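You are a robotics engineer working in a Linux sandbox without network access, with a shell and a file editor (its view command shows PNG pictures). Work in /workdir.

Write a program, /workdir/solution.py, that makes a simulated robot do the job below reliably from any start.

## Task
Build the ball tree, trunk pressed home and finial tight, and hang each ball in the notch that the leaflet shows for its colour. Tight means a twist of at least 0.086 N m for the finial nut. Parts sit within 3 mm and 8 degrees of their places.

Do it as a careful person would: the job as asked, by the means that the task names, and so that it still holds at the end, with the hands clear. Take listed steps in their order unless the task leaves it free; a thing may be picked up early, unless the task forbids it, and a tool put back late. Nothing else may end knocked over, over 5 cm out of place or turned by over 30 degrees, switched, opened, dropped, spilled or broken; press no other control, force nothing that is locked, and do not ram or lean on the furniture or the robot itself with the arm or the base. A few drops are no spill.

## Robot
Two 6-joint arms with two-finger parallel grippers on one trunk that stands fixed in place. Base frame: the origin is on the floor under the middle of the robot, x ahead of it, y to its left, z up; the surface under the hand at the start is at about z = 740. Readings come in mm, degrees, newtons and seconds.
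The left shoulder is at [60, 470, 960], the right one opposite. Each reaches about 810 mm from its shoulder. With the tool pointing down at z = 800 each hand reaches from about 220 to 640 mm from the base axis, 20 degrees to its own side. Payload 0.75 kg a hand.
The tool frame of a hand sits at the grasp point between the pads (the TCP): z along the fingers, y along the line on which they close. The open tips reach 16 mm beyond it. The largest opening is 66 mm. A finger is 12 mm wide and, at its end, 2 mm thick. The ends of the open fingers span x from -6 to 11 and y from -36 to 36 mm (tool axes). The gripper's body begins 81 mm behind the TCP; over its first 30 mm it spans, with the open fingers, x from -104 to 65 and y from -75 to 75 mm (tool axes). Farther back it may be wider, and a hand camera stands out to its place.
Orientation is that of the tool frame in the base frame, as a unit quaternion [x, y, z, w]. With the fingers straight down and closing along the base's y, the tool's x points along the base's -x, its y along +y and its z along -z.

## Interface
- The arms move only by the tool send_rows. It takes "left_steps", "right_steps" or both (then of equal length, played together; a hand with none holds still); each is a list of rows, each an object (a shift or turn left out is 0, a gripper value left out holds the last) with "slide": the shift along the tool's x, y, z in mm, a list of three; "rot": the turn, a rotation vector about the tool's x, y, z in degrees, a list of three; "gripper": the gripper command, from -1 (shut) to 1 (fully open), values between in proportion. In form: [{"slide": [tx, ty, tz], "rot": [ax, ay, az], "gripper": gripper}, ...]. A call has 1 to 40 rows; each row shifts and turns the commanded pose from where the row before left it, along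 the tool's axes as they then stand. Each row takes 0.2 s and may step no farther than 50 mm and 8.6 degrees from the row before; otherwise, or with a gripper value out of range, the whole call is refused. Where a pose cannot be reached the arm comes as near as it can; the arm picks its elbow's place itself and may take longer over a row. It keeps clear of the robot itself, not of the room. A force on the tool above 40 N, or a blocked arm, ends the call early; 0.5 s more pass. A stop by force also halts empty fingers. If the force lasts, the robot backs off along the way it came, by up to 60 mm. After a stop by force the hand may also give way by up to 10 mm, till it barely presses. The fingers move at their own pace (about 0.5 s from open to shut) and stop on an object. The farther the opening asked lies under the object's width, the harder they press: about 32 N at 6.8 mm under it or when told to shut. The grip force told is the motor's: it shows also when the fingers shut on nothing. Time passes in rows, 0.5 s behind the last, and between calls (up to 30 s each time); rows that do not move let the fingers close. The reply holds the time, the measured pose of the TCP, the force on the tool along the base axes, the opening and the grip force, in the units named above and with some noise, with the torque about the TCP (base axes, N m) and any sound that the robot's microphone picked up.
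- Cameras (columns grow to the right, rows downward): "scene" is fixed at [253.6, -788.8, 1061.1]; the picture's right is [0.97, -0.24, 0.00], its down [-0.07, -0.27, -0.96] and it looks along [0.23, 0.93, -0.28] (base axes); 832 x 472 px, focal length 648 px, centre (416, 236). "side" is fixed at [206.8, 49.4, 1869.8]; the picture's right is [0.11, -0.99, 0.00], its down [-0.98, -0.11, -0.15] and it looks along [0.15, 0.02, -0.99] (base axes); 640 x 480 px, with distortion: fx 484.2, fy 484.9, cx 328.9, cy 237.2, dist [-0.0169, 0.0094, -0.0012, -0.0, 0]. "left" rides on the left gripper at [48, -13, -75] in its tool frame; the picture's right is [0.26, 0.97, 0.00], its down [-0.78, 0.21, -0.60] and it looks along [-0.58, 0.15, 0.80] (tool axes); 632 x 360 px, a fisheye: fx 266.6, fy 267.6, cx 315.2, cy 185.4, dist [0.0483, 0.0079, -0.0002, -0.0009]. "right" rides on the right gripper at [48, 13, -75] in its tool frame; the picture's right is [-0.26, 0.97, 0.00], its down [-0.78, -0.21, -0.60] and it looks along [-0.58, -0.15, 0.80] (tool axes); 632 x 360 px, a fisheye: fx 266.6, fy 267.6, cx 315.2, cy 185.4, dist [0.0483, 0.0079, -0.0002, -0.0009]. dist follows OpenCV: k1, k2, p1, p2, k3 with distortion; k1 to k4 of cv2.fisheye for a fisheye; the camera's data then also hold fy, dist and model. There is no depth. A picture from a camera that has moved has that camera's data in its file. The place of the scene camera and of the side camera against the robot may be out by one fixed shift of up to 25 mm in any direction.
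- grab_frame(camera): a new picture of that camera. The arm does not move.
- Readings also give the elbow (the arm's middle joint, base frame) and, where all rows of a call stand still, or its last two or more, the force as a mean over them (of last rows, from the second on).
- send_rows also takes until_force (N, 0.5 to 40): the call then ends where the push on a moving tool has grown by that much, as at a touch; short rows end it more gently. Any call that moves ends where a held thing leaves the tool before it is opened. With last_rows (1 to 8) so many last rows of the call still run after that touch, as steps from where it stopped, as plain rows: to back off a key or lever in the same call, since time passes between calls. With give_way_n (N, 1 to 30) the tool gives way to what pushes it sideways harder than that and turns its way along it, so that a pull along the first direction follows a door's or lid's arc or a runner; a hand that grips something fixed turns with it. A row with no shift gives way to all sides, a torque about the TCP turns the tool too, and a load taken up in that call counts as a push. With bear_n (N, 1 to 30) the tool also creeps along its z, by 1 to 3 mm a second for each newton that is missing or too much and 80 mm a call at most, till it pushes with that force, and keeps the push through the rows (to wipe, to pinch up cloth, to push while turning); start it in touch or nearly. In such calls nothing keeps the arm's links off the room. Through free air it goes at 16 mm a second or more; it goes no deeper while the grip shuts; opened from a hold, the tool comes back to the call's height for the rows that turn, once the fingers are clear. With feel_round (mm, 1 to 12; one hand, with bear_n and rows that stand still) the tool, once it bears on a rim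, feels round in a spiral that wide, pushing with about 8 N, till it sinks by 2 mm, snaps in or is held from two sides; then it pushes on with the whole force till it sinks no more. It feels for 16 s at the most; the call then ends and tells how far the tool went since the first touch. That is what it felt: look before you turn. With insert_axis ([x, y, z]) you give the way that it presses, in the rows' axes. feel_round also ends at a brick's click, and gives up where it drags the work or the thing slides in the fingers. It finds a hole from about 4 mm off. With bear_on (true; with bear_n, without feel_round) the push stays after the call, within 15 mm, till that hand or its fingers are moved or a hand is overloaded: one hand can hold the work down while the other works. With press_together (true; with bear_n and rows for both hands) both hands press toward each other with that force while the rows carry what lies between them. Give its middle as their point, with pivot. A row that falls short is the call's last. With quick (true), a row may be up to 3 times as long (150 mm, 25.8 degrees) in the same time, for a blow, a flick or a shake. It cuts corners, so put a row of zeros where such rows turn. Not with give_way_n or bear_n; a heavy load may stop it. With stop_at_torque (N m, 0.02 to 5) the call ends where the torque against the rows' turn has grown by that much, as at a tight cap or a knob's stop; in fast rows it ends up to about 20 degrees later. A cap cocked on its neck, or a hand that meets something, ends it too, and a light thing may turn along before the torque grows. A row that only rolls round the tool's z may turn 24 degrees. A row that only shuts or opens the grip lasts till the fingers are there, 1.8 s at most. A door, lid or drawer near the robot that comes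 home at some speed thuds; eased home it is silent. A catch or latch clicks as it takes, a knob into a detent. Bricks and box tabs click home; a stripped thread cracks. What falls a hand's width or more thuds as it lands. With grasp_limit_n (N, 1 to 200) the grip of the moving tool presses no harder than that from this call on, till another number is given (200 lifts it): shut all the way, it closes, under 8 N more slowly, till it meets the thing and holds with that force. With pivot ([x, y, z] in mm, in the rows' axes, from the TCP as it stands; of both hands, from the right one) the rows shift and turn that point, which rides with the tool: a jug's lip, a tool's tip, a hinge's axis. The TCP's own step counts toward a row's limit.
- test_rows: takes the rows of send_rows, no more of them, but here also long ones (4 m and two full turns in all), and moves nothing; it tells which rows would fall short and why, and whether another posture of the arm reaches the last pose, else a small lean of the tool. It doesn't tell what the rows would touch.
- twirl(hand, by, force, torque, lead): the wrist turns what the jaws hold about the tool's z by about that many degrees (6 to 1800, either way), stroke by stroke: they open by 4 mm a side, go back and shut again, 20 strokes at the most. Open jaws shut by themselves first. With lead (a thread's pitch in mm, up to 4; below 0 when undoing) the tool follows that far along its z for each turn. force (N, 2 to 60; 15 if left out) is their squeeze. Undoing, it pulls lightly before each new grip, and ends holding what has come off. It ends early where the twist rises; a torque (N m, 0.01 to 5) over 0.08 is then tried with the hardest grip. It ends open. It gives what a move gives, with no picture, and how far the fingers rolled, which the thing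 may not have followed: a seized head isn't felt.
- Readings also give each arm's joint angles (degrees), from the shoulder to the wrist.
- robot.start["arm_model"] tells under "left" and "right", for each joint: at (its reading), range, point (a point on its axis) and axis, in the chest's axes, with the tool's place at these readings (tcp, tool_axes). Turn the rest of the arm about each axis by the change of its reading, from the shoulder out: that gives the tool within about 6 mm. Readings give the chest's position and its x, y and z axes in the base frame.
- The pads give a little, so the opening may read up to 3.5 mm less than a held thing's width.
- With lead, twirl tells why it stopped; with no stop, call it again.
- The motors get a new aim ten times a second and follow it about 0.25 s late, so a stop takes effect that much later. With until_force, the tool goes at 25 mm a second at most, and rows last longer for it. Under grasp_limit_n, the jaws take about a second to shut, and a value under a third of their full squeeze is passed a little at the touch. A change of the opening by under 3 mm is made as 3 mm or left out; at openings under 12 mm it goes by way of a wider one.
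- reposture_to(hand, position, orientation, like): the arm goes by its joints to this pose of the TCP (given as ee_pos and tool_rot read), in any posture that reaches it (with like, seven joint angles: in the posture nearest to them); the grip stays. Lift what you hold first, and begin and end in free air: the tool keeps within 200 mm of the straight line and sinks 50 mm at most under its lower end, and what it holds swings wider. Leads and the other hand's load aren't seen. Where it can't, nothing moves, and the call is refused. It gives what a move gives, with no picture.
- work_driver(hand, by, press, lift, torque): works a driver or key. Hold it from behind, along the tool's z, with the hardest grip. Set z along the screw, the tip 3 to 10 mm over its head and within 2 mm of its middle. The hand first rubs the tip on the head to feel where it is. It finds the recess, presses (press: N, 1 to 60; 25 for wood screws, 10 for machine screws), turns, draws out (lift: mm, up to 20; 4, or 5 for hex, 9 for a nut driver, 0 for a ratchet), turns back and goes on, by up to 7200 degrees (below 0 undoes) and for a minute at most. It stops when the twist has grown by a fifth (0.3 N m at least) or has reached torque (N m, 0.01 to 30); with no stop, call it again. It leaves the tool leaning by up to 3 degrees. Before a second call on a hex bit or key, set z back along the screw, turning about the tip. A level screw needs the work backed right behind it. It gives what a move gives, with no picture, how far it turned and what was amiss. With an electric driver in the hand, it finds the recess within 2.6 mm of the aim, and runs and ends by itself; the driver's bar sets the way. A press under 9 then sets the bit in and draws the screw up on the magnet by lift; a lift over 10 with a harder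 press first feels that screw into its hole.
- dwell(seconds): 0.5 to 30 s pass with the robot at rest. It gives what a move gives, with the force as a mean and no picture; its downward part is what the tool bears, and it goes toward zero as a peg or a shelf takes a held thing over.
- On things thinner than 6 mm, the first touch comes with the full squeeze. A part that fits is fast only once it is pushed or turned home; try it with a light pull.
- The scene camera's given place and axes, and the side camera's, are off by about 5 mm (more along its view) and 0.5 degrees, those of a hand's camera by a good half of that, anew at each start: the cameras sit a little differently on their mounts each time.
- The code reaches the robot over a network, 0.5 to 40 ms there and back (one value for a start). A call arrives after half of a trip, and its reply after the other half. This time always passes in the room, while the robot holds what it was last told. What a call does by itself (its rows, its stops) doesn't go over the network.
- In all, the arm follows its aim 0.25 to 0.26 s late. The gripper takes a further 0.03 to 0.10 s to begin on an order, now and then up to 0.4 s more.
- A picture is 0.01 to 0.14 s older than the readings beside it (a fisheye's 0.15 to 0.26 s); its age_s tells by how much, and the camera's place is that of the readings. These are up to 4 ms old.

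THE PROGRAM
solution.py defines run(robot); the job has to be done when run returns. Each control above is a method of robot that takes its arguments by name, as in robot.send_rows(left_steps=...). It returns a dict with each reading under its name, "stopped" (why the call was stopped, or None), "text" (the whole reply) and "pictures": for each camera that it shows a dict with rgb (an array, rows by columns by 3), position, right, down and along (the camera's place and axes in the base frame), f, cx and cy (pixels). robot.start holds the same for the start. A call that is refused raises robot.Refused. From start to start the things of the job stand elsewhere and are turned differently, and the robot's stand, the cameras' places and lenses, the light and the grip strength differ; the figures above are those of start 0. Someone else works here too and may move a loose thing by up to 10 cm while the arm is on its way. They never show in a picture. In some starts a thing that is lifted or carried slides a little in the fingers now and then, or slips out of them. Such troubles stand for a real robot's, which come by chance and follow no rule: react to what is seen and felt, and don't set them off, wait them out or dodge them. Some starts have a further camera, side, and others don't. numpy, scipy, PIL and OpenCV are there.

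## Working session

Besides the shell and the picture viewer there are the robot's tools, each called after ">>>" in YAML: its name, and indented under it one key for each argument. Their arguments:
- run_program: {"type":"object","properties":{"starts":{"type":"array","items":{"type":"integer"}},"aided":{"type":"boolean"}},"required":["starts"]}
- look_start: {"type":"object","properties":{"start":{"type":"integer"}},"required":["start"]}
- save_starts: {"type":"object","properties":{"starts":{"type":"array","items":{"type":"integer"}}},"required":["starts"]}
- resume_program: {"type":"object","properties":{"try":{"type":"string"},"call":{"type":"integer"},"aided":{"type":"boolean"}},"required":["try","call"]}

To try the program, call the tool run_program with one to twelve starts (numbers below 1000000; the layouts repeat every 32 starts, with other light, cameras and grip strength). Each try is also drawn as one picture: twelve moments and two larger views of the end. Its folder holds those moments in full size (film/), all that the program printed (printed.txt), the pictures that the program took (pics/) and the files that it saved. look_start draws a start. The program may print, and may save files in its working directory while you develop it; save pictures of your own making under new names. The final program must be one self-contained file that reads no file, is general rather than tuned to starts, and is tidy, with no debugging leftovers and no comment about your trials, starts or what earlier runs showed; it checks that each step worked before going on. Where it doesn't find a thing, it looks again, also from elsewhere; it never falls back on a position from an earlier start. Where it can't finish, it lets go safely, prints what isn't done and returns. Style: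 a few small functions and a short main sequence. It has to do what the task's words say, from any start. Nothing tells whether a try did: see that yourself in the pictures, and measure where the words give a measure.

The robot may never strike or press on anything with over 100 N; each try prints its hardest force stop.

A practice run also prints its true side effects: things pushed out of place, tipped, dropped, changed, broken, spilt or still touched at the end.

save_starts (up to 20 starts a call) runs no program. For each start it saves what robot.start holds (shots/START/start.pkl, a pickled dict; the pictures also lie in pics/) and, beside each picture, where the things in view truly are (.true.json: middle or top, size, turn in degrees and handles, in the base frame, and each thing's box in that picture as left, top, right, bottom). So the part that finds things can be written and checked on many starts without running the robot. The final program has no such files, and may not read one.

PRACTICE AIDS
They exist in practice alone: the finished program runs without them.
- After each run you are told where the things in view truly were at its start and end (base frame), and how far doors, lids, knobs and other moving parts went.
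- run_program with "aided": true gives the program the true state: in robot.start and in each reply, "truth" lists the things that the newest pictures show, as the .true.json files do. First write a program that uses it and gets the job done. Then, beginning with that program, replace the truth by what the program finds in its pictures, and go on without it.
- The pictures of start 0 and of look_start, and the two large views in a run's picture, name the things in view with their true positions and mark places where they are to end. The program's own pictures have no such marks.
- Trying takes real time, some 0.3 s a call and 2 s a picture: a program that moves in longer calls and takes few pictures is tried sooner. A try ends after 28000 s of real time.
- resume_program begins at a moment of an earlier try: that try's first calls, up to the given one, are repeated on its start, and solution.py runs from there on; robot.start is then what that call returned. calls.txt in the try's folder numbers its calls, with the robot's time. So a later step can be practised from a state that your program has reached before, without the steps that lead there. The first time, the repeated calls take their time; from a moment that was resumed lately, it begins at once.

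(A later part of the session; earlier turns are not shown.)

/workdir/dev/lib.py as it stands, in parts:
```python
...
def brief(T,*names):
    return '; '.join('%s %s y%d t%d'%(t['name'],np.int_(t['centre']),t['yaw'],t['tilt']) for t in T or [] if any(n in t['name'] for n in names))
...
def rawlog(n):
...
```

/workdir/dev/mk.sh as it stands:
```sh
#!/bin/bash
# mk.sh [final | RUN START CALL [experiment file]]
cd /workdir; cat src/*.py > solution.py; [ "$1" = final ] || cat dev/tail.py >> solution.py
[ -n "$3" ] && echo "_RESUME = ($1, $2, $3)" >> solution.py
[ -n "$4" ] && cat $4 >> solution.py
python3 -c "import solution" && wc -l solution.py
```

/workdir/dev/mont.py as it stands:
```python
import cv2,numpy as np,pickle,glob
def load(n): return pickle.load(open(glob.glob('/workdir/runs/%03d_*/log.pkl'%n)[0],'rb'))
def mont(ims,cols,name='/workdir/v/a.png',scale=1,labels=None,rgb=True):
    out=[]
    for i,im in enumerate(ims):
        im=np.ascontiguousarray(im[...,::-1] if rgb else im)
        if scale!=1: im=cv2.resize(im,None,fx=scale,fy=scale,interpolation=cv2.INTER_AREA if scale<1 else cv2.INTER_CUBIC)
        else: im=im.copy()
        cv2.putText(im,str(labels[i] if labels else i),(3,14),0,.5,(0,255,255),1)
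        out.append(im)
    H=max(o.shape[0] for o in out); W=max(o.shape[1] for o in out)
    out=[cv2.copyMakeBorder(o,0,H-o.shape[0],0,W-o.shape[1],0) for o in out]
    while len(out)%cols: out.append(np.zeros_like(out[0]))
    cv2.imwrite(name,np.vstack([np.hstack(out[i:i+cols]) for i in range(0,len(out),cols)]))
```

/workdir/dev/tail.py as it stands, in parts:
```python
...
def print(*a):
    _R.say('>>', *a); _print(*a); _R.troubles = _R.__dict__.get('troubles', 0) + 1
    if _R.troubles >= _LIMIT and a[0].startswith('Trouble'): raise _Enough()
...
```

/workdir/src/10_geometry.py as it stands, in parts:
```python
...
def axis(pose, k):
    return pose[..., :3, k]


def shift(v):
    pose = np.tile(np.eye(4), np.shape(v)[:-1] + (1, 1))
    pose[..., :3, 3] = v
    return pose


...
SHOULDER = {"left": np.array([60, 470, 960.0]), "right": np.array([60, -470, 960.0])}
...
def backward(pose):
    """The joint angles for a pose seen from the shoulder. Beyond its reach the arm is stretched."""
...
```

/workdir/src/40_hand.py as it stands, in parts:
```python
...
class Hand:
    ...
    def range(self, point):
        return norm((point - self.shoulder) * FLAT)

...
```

```bash
cd /workdir; cat > /tmp/a.py <<'EOF'
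import sys; sys.path.insert(0,'/workdir/dev')
from lib import *
for run,calls in (((46,119),list(range(917,935))+list(range(952,961))),):
  L=rawlog(run); i=0
  for name,k,r in L[1:]:
    if name=='note': continue
    i+=1
    if name=='send_rows' and i in calls:
        rd=shift(r['left_ee_pos']-SHOULDER['left']); rd[:3,:3]=Rotation.from_quat(r['left_tool_rot']).as_matrix()
        print(i,len(k['left_steps']),'q6 %.0f'%backward(rd)[5],np.array(r['left_ee_pos']),r['left_contact_force'],'tw %.2f'%-(r['left_torque']@axis(rd,2)),'w',r['left_grip_width'],r['left_grasp_force'],brief(r.get('truth'),'base','finial'),r.get('heard'),(r['stopped'] or '')[:60])
EOF
python3 /tmp/a.py
```

```text
917 2 q6 154 [440.7 311.9 976.7] [-3.2, 1.2, 1.2] tw 0.08 w 25.8 23.5 tree base [439 312 755] y-56 t0; finial nut [441 311 974] y143 t1 None 
918 3 q6 154 [442.3 311.6 976.5] [-0.1, 0.6, 0.0] tw 0.05 w 43.8 0.0 tree base [439 312 754] y-56 t0; finial nut [439 312 974] y142 t0 None 
919 38 q6 -149 [442.6 311.5 975.6] [0.2, 0.8, 1.6] tw -0.06 w 43.8 0.0 tree base [439 312 754] y-56 t0; finial nut [439 312 974] y142 t0 None 
920 3 q6 -150 [439.6 310.3 977.2] [-3.5, 1.5, -2.6] tw -0.06 w 43.8 0.0 tree base [439 312 754] y-56 t0; finial nut [439 312 974] y142 t0 None 
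921 3 q6 -150 [439.9 310.6 977.4] [-1.5, 2.5, 0.3] tw -0.05 w 25.8 22.6 tree base [439 312 754] y-56 t0; finial nut [438 312 974] y143 t0 None 
922 1 q6 -150 [440.3 310.4 977.6] [0.7, 1.2, -0.2] tw -0.05 w 25.8 22.9 tree base [439 312 754] y-56 t0; finial nut [439 312 974] y143 t0 None 
923 2 q6 -135 [440.2 310.4 977.5] [-0.2, 0.2, 1.7] tw 0.08 w 25.8 22.7 tree base [439 312 754] y-56 t0; finial nut [439 312 974] y127 t0 None 
924 2 q6 -119 [439.9 310.1 977.5] [0.4, 0.7, 2.2] tw 0.08 w 25.8 23.4 tree base [439 312 754] y-56 t0; finial nut [440 312 974] y111 t0 None 
925 2 q6 -103 [439.7 309.8 977.6] [-2.7, 1.1, 1.8] tw 0.05 w 25.8 23.3 tree base [439 312 754] y-56 t0; finial nut [440 312 974] y95 t0 None 
926 2 q6 -87 [439.7 310.6 977.7] [-3.9, 2.6, -0.5] tw 0.08 w 25.8 23.4 tree base [440 313 754] y-58 t0; finial nut [441 312 974] y79 t0 None 
927 2 q6 -71 [440.5 311.  977.6] [-3.4, 1.6, -0.5] tw 0.24 w 25.8 23.1 tree base [443 312 754] y-63 t0; finial nut [443 312 973] y64 t0 None 
928 2 q6 -54 [439.8 311.2 977.5] [-4.5, 2.2, 0.0] tw 0.06 w 25.5 22.5 tree base [443 313 754] y-64 t0; finial nut [444 313 973] y56 t0 None 
929 2 q6 -39 [437.7 311.  978.2] [-4.4, 1.5, 3.1] tw 0.19 w 23.8 18.4 tree base [444 314 754] y-64 t0; finial nut [445 313 974] y55 t0 None 
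930 2 q6 -23 [441.  311.5 977.8] [-2.2, 1.6, -0.2] tw 0.06 w 22.6 19.9 tree base [451 312 754] y-73 t0; finial nut [451 312 974] y46 t0 None 
931 2 q6 -6 [440.1 312.8 978.2] [-5.4, 3.0, 0.7] tw 0.07 w 20.0 19.5 tree base [451 311 754] y-76 t0; finial nut [453 309 974] y43 t0 None 
932 2 q6 9 [440.3 313.4 978.8] [1.7, 0.5, 1.9] tw -0.00 w 0.0 15.8 tree base [452 310 757] y-76 t3; finial nut [459 304 976] y43 t3 None stopped in row 2 (left hand): the held thing left the tool; 
933 3 q6 9 [440.2 312.8 978.9] [-0.6, 0.4, 0.4] tw -0.06 w 44.1 0.0 tree base [451 312 754] y-77 t0; finial nut [451 312 973] y42 t0 None 
934 6 q6 9 [ 440.8  311.8 1032.3] [0.5, 0.7, -2.7] tw -0.00 w 44.1 0.0 tree base [451 312 754] y-77 t0; finial nut [451 312 973] y42 t0 None 
952 3 q6 -74 [451.3 312.7 976. ] [-5.4, 2.2, -0.9] tw 0.04 w 43.8 0.0 tree base [451 312 754] y-77 t0; finial nut [451 312 973] y42 t0 None 
953 10 q6 -149 [452.2 313.  975.1] [-3.1, 1.5, -0.5] tw -0.01 w 43.8 0.0 tree base [451 312 754] y-77 t0; finial nut [451 312 973] y42 t0 None 
954 2 q6 -150 [451.8 313.2 975.2] [-2.9, 1.3, -1.5] tw -0.08 w 43.8 0.1 tree base [451 312 754] y-77 t0; finial nut [451 312 973] y42 t0 None 
955 1 q6 -150 [451.5 313.1 975.3] [-4.6, 2.9, -2.5] tw -0.03 w 43.8 0.1 tree base [451 312 754] y-77 t0; finial nut [451 312 973] y42 t0 None 
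956 3 q6 -150 [450.9 313.  975.9] [-6.1, 2.9, -0.3] tw -0.04 w 25.8 23.5 tree base [451 312 754] y-77 t0; finial nut [451 312 973] y42 t0 None 
957 1 q6 -150 [451.1 312.8 975.9] [-3.4, 2.0, -0.2] tw 0.00 w 25.8 22.7 tree base [451 312 754] y-77 t0; finial nut [452 312 973] y42 t0 None 
958 2 q6 -135 [451.9 311.6 976.2] [-2.9, 0.5, 0.0] tw 0.33 w 25.5 22.7 tree base [451 312 754] y-77 t0; finial nut [452 312 973] y41 t0 None 
959 2 q6 -119 [451.8 309.1 975.8] [-1.5, 0.2, -0.1] tw 0.18 w 25.2 23.2 tree base [451 312 754] y-77 t0; finial nut [451 312 973] y37 t0 None 
960 3 q6 -119 [452.3 309.1 975.8] [0.3, -0.8, 0.5] tw 0.09 w 44.4 0.1 tree base [451 312 754] y-77 t0; finial nut [451 312 973] y37 t0 None 
```

```bash
cd /workdir; dev/mk.sh final; awk 'length>120' solution.py; cp solution.py old/solution_047.py; md5sum solution.py
```

```text
2193 solution.py
8c810dc5d95c712177b7b88c21e13892  solution.py
```

>>> run_program:
  starts: [160,163,167,170,172,175,177,179]

```text
start 160: the program ran to its end; ended at 3955 s after 2670 calls; force stops 0; side effects: none; picture: runs/047_start160/film.png
truly, at the start (base frame, mm): tree base middle [445.0, 133.0, 754.0], turned 52.0 degrees; notched arm middle [550.0, 317.0, 747.0], turned -4.0 degrees; green bead middle [358.0, 599.0, 756.0], turned 0.0 degrees; red ball middle [347.0, -317.0, 759.0], turned -9.0 degrees; red ball middle [592.0, -234.0, 782.0], turned 126.0 degrees; cream ball middle [530.0, 30.0, 758.0], turned 6.0 degrees; cream ball middle [318.0, -234.0, 757.0], turned -145.0 degrees; notched arm middle [493.0, 376.0, 747.0], turned 0.0 degrees; green bead middle [443.0, 467.0, 756.0], turned 140.0 degrees; blue ball middle [443.0, -19.0, 782.0], turned -77.0 degrees; blue ball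 middle [606.0, 5.0, 782.0], turned 157.0 degrees; yellow ball middle [722.0, 119.0, 782.0], turned -9.0 degrees; yellow ball middle [643.0, -120.0, 782.0], turned -139.0 degrees; tree trunk middle [582.0, 536.0, 856.0], turned -104.0 degrees; finial nut middle [337.0, 286.0, 753.0], turned -167.0 degrees; ball board middle [463.0, -112.0, 750.0], turned -92.0 degrees
truly, at the end (base frame, mm): tree base middle [427.0, 292.0, 754.0], turned 35.0 degrees; notched arm middle [426.0, 292.0, 871.0], turned 33.0 degrees; green bead middle [427.0, 291.0, 940.0], turned -56.0 degrees; red ball middle [484.0, 331.0, 833.0], turned 34.0 degrees; red ball middle [368.0, 253.0, 833.0], turned -146.0 degrees; cream ball middle [527.0, 359.0, 833.0], turned -147.0 degrees; cream ball middle [325.0, 225.0, 833.0], turned -147.0 degrees; notched arm middle [427.0, 292.0, 917.0], turned -54.0 degrees; green bead middle [426.0, 292.0, 894.0], turned 125.0 degrees; blue ball middle [385.0, 349.0, 879.0], turned -54.0 degrees; blue ball middle [468.0, 235.0, 879.0], turned -56.0 degrees; yellow ball middle [355.0, 391.0, 879.0], turned -55.0 degrees; yellow ball middle [497.0, 193.0, 879.0], turned -56.0 degrees; tree trunk middle [427.0, 292.0, 858.0], turned -145.0 degrees; finial nut middle [427.0, 292.0, 973.0], turned -165.0 degrees; trunk block middle [600.0, 531.0, 753.0], turned -100.0 degrees
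Trouble: the left hand fell short.
Trouble: the fingers missed the blue ball.
Trouble: the fingers missed the blue ball.
Trouble: the blue ball is not where it was.
Trouble: the blue ball is not where it was.
Trouble: the blue ball does not go in.
Trouble: the block is not where it was.
The tree is built and all balls hang.

start 163: the program ran to its end; ended at 2909 s after 1965 calls; force stops 1, the hardest at 40 N; side effects: none; picture: runs/047_start163/film.png
truly, at the start (base frame, mm): tree base middle [479.0, 58.0, 754.0], turned -82.0 degrees; notched arm middle [415.0, 213.0, 747.0], turned -1.0 degrees; green bead middle [292.0, 101.0, 756.0], turned -50.0 degrees; red ball middle [361.0, 71.0, 782.0], turned 174.0 degrees; red ball middle [345.0, -34.0, 782.0], turned -37.0 degrees; cream ball middle [543.0, -114.0, 782.0], turned -60.0 degrees; cream ball middle [269.0, -3.0, 782.0], turned 155.0 degrees; notched arm middle [464.0, 288.0, 747.0], turned -178.0 degrees; green bead middle [246.0, 314.0, 756.0], turned -47.0 degrees; blue ball middle [313.0, -428.0, 782.0], turned 131.0 degrees; blue ball middle [396.0, -352.0, 782.0], turned -9.0 degrees; yellow ball middle [535.0, -196.0, 782.0], turned -170.0 degrees; yellow ball middle [462.0, -65.0, 782.0], turned 118.0 degrees; tree trunk middle [370.0, 409.0, 856.0], turned -100.0 degrees; finial nut middle [527.0, 376.0, 753.0], turned -69.0 degrees; ball board middle [370.0, -260.0, 750.0], turned -90.0 degrees
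truly, at the end (base frame, mm): tree base middle [443.0, 280.0, 754.0], turned -56.0 degrees; notched arm middle [443.0, 279.0, 871.0], turned 35.0 degrees; green bead middle [443.0, 279.0, 894.0], turned 35.0 degrees; red ball middle [387.0, 240.0, 833.0], turned -145.0 degrees; red ball middle [500.0, 320.0, 833.0], turned -145.0 degrees; cream ball middle [344.0, 210.0, 833.0], turned 35.0 degrees; cream ball middle [542.0, 349.0, 833.0], turned -145.0 degrees; notched arm middle [443.0, 279.0, 917.0], turned 124.0 degrees; green bead middle [443.0, 280.0, 940.0], turned -56.0 degrees; blue ball middle [483.0, 221.0, 879.0], turned -56.0 degrees; blue ball middle [404.0, 338.0, 879.0], turned 124.0 degrees; yellow ball middle [511.0, 180.0, 879.0], turned -55.0 degrees; yellow ball middle [373.0, 380.0, 879.0], turned 125.0 degrees; tree trunk middle [443.0, 280.0, 858.0], turned -55.0 degrees; finial nut middle [443.0, 280.0, 973.0], turned -73.0 degrees; trunk block middle [369.0, 409.0, 753.0], turned -100.0 degrees
Trouble: a move was stopped in row 7 (left hand): the force on the tool passed its limit at 40 N (the readings are from after the stop); the commanded pose is now the measured one.
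The tree is built and all balls hang.

start 167: the program ran to its end; ended at 4943 s after 3028 calls; force stops 0; side effects: none; picture: runs/047_start167/film.png
truly, at the start (base frame, mm): tree base middle [401.0, 39.0, 754.0], turned -89.0 degrees; notched arm middle [594.0, 245.0, 747.0], turned 73.0 degrees; green bead middle [445.0, 271.0, 756.0], turned -6.0 degrees; red ball middle [274.0, 90.0, 782.0], turned -125.0 degrees; red ball middle [569.0, -101.0, 782.0], turned 61.0 degrees; cream ball middle [468.0, 175.0, 782.0], turned -24.0 degrees; cream ball middle [298.0, -326.0, 782.0], turned -148.0 degrees; notched arm middle [342.0, 351.0, 747.0], turned -1.0 degrees; green bead middle [319.0, 279.0, 756.0], turned 122.0 degrees; blue ball middle [329.0, 163.0, 782.0], turned -93.0 degrees; blue ball middle [547.0, 35.0, 782.0], turned -65.0 degrees; yellow ball middle [283.0, 19.0, 782.0], turned 71.0 degrees; yellow ball middle [482.0, -324.0, 782.0], turned 177.0 degrees; tree trunk middle [408.0, 511.0, 856.0], turned -88.0 degrees; finial nut middle [275.0, 520.0, 753.0], turned -128.0 degrees; ball board middle [370.0, -160.0, 750.0], turned -90.0 degrees
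truly, at the end (base frame, mm): tree base middle [459.0, 365.0, 754.0], turned -46.0 degrees; notched arm middle [459.0, 365.0, 871.0], turned 46.0 degrees; green bead middle [459.0, 365.0, 894.0], turned 45.0 degrees; red ball middle [386.0, 125.0, 782.0], turned 177.0 degrees; red ball middle [507.0, 415.0, 833.0], turned -133.0 degrees; cream ball middle [373.0, 278.0, 833.0], turned -135.0 degrees; cream ball middle [543.0, 452.0, 833.0], turned -134.0 degrees; notched arm middle [459.0, 365.0, 917.0], turned 132.0 degrees; green bead middle [459.0, 365.0, 940.0], turned 134.0 degrees; blue ball middle [505.0, 312.0, 879.0], turned -49.0 degrees; blue ball middle [412.0, 418.0, 879.0], turned 131.0 degrees; yellow ball middle [379.0, 456.0, 879.0], turned 132.0 degrees; yellow ball middle [541.0, 273.0, 879.0], turned -48.0 degrees; tree trunk middle [459.0, 365.0, 858.0], turned -135.0 degrees; finial nut middle [459.0, 365.0, 973.0], turned -169.0 degrees; trunk block middle [406.0, 511.0, 753.0], turned -87.0 degrees
Trouble: the red ball is not where it was.
Not done: the red ball could not be hung. Not on the tree: red ball.

start 170: the program ran to its end; ended at 2763 s after 1802 calls; force stops 0; side effects: none; picture: runs/047_start170/film.png
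truly, at the start (base frame, mm): tree base middle [548.0, 291.0, 754.0], turned 74.0 degrees; notched arm middle [293.0, 435.0, 747.0], turned 5.0 degrees; green bead middle [225.0, 332.0, 756.0], turned 140.0 degrees; red ball middle [367.0, 129.0, 756.0], turned 93.0 degrees; red ball middle [498.0, 102.0, 782.0], turned 42.0 degrees; cream ball middle [305.0, 270.0, 782.0], turned -174.0 degrees; cream ball middle [405.0, 220.0, 782.0], turned 55.0 degrees; notched arm middle [431.0, 533.0, 747.0], turned -1.0 degrees; green bead middle [420.0, 303.0, 756.0], turned -166.0 degrees; blue ball middle [508.0, 11.0, 782.0], turned -79.0 degrees; blue ball middle [286.0, 115.0, 782.0], turned -94.0 degrees; yellow ball middle [365.0, -141.0, 782.0], turned -167.0 degrees; yellow ball middle [233.0, 236.0, 782.0], turned -136.0 degrees; tree trunk middle [412.0, 655.0, 856.0], turned -62.0 degrees; finial nut middle [291.0, 667.0, 753.0], turned 12.0 degrees; ball board middle [320.0, -10.0, 750.0], turned -90.0 degrees
truly, at the end (base frame, mm): tree base middle [467.0, 482.0, 754.0], turned 53.0 degrees; notched arm middle [467.0, 482.0, 917.0], turned -39.0 degrees; green bead middle [467.0, 481.0, 940.0], turned -129.0 degrees; red ball middle [510.0, 536.0, 833.0], turned 53.0 degrees; red ball middle [424.0, 427.0, 833.0], turned 55.0 degrees; cream ball middle [543.0, 577.0, 833.0], turned -128.0 degrees; cream ball middle [392.0, 387.0, 833.0], turned 50.0 degrees; notched arm middle [467.0, 482.0, 871.0], turned -128.0 degrees; green bead middle [467.0, 482.0, 894.0], turned 142.0 degrees; blue ball middle [413.0, 525.0, 879.0], turned -40.0 degrees; blue ball middle [522.0, 438.0, 879.0], turned -38.0 degrees; yellow ball middle [563.0, 406.0, 879.0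], turned -35.0 degrees; yellow ball middle [372.0, 558.0, 879.0], turned -38.0 degrees; tree trunk middle [467.0, 482.0, 858.0], turned -127.0 degrees; finial nut middle [467.0, 482.0, 973.0], turned -89.0 degrees; trunk block middle [411.0, 654.0, 753.0], turned -62.0 degrees
Trouble: the fingers missed the red ball.
Trouble: a move was stopped in row 4 (left hand): the held thing left the tool; the commanded pose is now the measured one.
The tree is built and all balls hang.

start 172: the program ran to its end; ended at 2904 s after 2047 calls; force stops 0; side effects: none; picture: runs/047_start172/film.png
truly, at the start (base frame, mm): tree base middle [529.0, 180.0, 754.0], turned -30.0 degrees; notched arm middle [676.0, 474.0, 747.0], turned 86.0 degrees; green bead middle [295.0, 576.0, 756.0], turned -134.0 degrees; red ball middle [374.0, -203.0, 782.0], turned 29.0 degrees; red ball middle [353.0, -132.0, 782.0], turned 10.0 degrees; cream ball middle [461.0, -86.0, 790.0], turned 0.0 degrees; cream ball middle [491.0, -232.0, 782.0], turned -132.0 degrees; notched arm middle [423.0, 475.0, 747.0], turned 6.0 degrees; green bead middle [474.0, 364.0, 756.0], turned -39.0 degrees; blue ball middle [389.0, 237.0, 782.0], turned 111.0 degrees; blue ball middle [355.0, 87.0, 782.0], turned 100.0 degrees; yellow ball middle [357.0, 156.0, 782.0], turned 102.0 degrees; yellow ball middle [641.0, -20.0, 757.0], turned 12.0 degrees; tree trunk middle [476.0, 576.0, 856.0], turned -80.0 degrees; finial nut middle [321.0, 297.0, 753.0], turned 69.0 degrees; ball board middle [432.0, -49.0, 750.0], turned -93.0 degrees
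truly, at the end (base frame, mm): tree base middle [504.0, 439.0, 754.0], turned -44.0 degrees; notched arm middle [504.0, 439.0, 917.0], turned 135.0 degrees; green bead middle [504.0, 439.0, 940.0], turned -135.0 degrees; red ball middle [553.0, 488.0, 833.0], turned 45.0 degrees; red ball middle [454.0, 390.0, 833.0], turned 45.0 degrees; cream ball middle [417.0, 354.0, 833.0], turned 46.0 degrees; cream ball middle [590.0, 525.0, 833.0], turned -136.0 degrees; notched arm middle [504.0, 439.0, 871.0], turned 45.0 degrees; green bead middle [504.0, 439.0, 894.0], turned -45.0 degrees; blue ball middle [454.0, 489.0, 879.0], turned 135.0 degrees; blue ball middle [552.0, 389.0, 879.0], turned 135.0 degrees; yellow ball middle [418.0, 525.0, 879.0], turned 135.0 degrees; yellow ball middle [589.0, 354.0, 879.0], turned 134.0 degrees; tree trunk middle [504.0, 439.0, 858.0], turned -134.0 degrees; finial nut middle [504.0, 439.0, 973.0], turned 65.0 degrees; trunk block middle [474.0, 576.0, 753.0], turned -80.0 degrees
Trouble: the yellow ball is in the way.
The tree is built and all balls hang.

start 175: the program ran to its end; ended at 2451 s after 1632 calls; force stops 0; side effects: none; picture: runs/047_start175/film.png
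truly, at the start (base frame, mm): tree base middle [323.0, 207.0, 754.0], turned -119.0 degrees; notched arm middle [469.0, 376.0, 747.0], turned 178.0 degrees; green bead middle [376.0, 586.0, 756.0], turned -54.0 degrees; red ball middle [540.0, 212.0, 782.0], turned 169.0 degrees; red ball middle [460.0, 133.0, 782.0], turned -94.0 degrees; cream ball middle [373.0, 88.0, 757.0], turned 51.0 degrees; cream ball middle [305.0, -186.0, 782.0], turned -81.0 degrees; notched arm middle [389.0, 465.0, 747.0], turned -5.0 degrees; green bead middle [287.0, 587.0, 756.0], turned 160.0 degrees; blue ball middle [260.0, 65.0, 782.0], turned -47.0 degrees; blue ball middle [455.0, -174.0, 782.0], turned -12.0 degrees; yellow ball middle [471.0, 218.0, 782.0], turned 20.0 degrees; yellow ball middle [633.0, 132.0, 782.0], turned -98.0 degrees; tree trunk middle [512.0, 584.0, 856.0], turned -70.0 degrees; finial nut middle [252.0, 367.0, 753.0], turned 85.0 degrees; ball board middle [358.0, -51.0, 750.0], turned -88.0 degrees
truly, at the end (base frame, mm): tree base middle [476.0, 433.0, 754.0], turned -129.0 degrees; notched arm middle [476.0, 434.0, 871.0], turned -131.0 degrees; green bead middle [476.0, 434.0, 894.0], turned -41.0 degrees; red ball middle [431.0, 380.0, 833.0], turned -131.0 degrees; red ball middle [521.0, 488.0, 833.0], turned -129.0 degrees; cream ball middle [556.0, 525.0, 833.0], turned -131.0 degrees; cream ball middle [395.0, 341.0, 833.0], turned 49.0 degrees; notched arm middle [476.0, 434.0, 917.0], turned -41.0 degrees; green bead middle [476.0, 434.0, 940.0], turned 138.0 degrees; blue ball middle [424.0, 479.0, 879.0], turned -41.0 degrees; blue ball middle [529.0, 387.0, 879.0], turned 138.0 degrees; yellow ball middle [384.0, 514.0,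 879.0], turned 139.0 degrees; yellow ball middle [567.0, 351.0, 879.0], turned -40.0 degrees; tree trunk middle [476.0, 433.0, 858.0], turned -130.0 degrees; finial nut middle [476.0, 433.0, 973.0], turned 71.0 degrees; trunk block middle [511.0, 584.0, 753.0], turned -70.0 degrees
The tree is built and all balls hang.

start 177: the program ran to its end; ended at 2807 s after 1787 calls; force stops 0; side effects: none; picture: runs/047_start177/film.png
truly, at the start (base frame, mm): tree base middle [367.0, 216.0, 754.0], turned 108.0 degrees; notched arm middle [329.0, 351.0, 747.0], turned 2.0 degrees; green bead middle [216.0, 628.0, 756.0], turned -119.0 degrees; red ball middle [281.0, -254.0, 782.0], turned -105.0 degrees; red ball middle [244.0, 59.0, 782.0], turned 132.0 degrees; cream ball middle [248.0, -224.0, 758.0], turned -103.0 degrees; cream ball middle [218.0, -146.0, 791.0], turned 0.0 degrees; notched arm middle [345.0, 424.0, 747.0], turned 4.0 degrees; green bead middle [533.0, 408.0, 756.0], turned -85.0 degrees; blue ball middle [311.0, 69.0, 782.0], turned -180.0 degrees; blue ball middle [453.0, 23.0, 782.0], turned -17.0 degrees; yellow ball middle [510.0, 270.0, 782.0], turned 0.0 degrees; yellow ball middle [488.0, -159.0, 782.0], turned 59.0 degrees; tree trunk middle [345.0, 514.0, 856.0], turned -89.0 degrees; finial nut middle [207.0, 271.0, 753.0], turned -97.0 degrees; ball board middle [320.0, -110.0, 750.0], turned -90.0 degrees
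truly, at the end (base frame, mm): tree base middle [503.0, 508.0, 754.0], turned 154.0 degrees; notched arm middle [503.0, 508.0, 871.0], turned 61.0 degrees; green bead middle [503.0, 508.0, 940.0], turned -29.0 degrees; red ball middle [538.0, 570.0, 833.0], turned -120.0 degrees; red ball middle [469.0, 447.0, 833.0], turned 61.0 degrees; cream ball middle [562.0, 613.0, 833.0], turned -119.0 degrees; cream ball middle [444.0, 402.0, 833.0], turned 61.0 degrees; notched arm middle [503.0, 508.0, 917.0], turned -30.0 degrees; green bead middle [503.0, 508.0, 894.0], turned -29.0 degrees; blue ball middle [443.0, 544.0, 879.0], turned 150.0 degrees; blue ball middle [565.0, 473.0, 879.0], turned -30.0 degrees; yellow ball middle [397.0, 570.0, 879.0], turned -31.0 degrees; yellow ball middle [607.0, 447.0, 879.0], turned 149.0 degrees; tree trunk middle [503.0, 508.0, 858.0], turned -118.0 degrees; finial nut middle [503.0, 508.0, 973.0], turned -72.0 degrees; trunk block middle [344.0, 514.0, 753.0], turned -88.0 degrees
Trouble: the arm is not where it was.
Trouble: the cream ball is not where it was.
The tree is built and all balls hang.

start 179: the program ran to its end; ended at 3165 s after 2057 calls; force stops 7, the hardest at 40 N; side effects: none; picture: runs/047_start179/film.png
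truly, at the start (base frame, mm): tree base middle [612.0, 204.0, 754.0], turned -172.0 degrees; notched arm middle [391.0, 349.0, 747.0], turned 177.0 degrees; green bead middle [318.0, 526.0, 756.0], turned -157.0 degrees; red ball middle [332.0, 57.0, 782.0], turned -161.0 degrees; red ball middle [340.0, -291.0, 782.0], turned 80.0 degrees; cream ball middle [594.0, -133.0, 782.0], turned 67.0 degrees; cream ball middle [424.0, 131.0, 782.0], turned 132.0 degrees; notched arm middle [416.0, 424.0, 747.0], turned 2.0 degrees; green bead middle [424.0, 618.0, 756.0], turned -118.0 degrees; blue ball middle [484.0, 217.0, 782.0], turned 145.0 degrees; blue ball middle [497.0, -227.0, 782.0], turned -159.0 degrees; yellow ball middle [593.0, 58.0, 782.0], turned -102.0 degrees; yellow ball middle [563.0, -259.0, 782.0], turned 89.0 degrees; tree trunk middle [495.0, 515.0, 856.0], turned -90.0 degrees; finial nut middle [687.0, 412.0, 753.0], turned -104.0 degrees; ball board middle [420.0, -110.0, 750.0], turned -90.0 degrees
truly, at the end (base frame, mm): tree base middle [480.0, 387.0, 754.0], turned -138.0 degrees; notched arm middle [479.0, 387.0, 871.0], turned 41.0 degrees; green bead middle [480.0, 387.0, 894.0], turned -49.0 degrees; red ball middle [428.0, 340.0, 833.0], turned -139.0 degrees; red ball middle [532.0, 433.0, 833.0], turned -137.0 degrees; cream ball middle [388.0, 306.0, 833.0], turned 41.0 degrees; cream ball middle [570.0, 467.0, 833.0], turned -139.0 degrees; notched arm middle [480.0, 387.0, 917.0], turned 130.0 degrees; green bead middle [480.0, 387.0, 940.0], turned -139.0 degrees; blue ball middle [434.0, 439.0, 879.0], turned 130.0 degrees; blue ball middle [525.0, 332.0, 879.0], turned -51.0 degrees; yellow ball middle [400.0,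 480.0, 879.0], turned 131.0 degrees; yellow ball middle [559.0, 295.0, 879.0], turned 130.0 degrees; tree trunk middle [480.0, 387.0, 858.0], turned -138.0 degrees; finial nut middle [480.0, 387.0, 973.0], turned -99.0 degrees; trunk block middle [495.0, 515.0, 753.0], turned -90.0 degrees
Trouble: a move was stopped in row 5 (left hand): the force on the tool passed its limit at 40 N (the readings are from after the stop); the commanded pose is now the measured one.
Trouble: a move was stopped in row 5 (left hand): the force on the tool passed its limit at 40 N (the readings are from after the stop); the commanded pose is now the measured one.
Trouble: a move was stopped in row 4 (left hand): the force on the tool passed its limit at 40 N (the readings are from after the stop); the commanded pose is now the measured one.
Trouble: a move was stopped in row 3 (left hand): the force on the tool passed its limit at 40 N (the readings are from after the stop); the commanded pose is now the measured one.
Trouble: a move was stopped in row 2 (left hand): the force on the tool passed its limit at 40 N (the readings are from after the stop); the commanded pose is now the measured one.
Trouble: a move was stopped in row 3 (left hand): the force on the tool passed its limit at 40 N (the readings are from after the stop); the commanded pose is now the measured one.
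Trouble: a move was stopped in row 3 (left hand): the force on the tool passed its limit at 40 N (the readings are from after the stop); the commanded pose is now the measured one.
Trouble: a move was stopped in row 8 (left hand): the held thing left the tool; the commanded pose is now the measured one.
The tree is built and all balls hang.
```

```bash
cd /workdir; ls; ls src; wc -l src/*.py; ls runs | tail -20; ls runs/047_start167; ls runs/047_start167/pics | wc -l
```

```text
dev
old
pics
runs
shots
solution.py
src
start0
truth0.json
v
10_geometry.py
20_camera.py
30_outlines.py
32_fit.py
35_things.py
40_hand.py
45_calibrate.py
50_search.py
55_scene.py
60_plan.py
70_look.py
80_moves.py
90_job.py
   164 src/10_geometry.py
    73 src/20_camera.py
   156 src/30_outlines.py
    64 src/32_fit.py
   152 src/35_things.py
   260 src/40_hand.py
    36 src/45_calibrate.py
   150 src/50_search.py
   111 src/55_scene.py
   308 src/60_plan.py
   203 src/70_look.py
   340 src/80_moves.py
   176 src/90_job.py
  2193 total
045_start123
045_start124
045_start125
045_start127
046_start100
046_start101
046_start105
046_start109
046_start115
046_start119
046_start126
046_start96
047_start160
047_start163
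047_start167
047_start170
047_start172
047_start175
047_start177
047_start179
calls.txt
film
film.png
pics
printed.txt
solution.py
840
```

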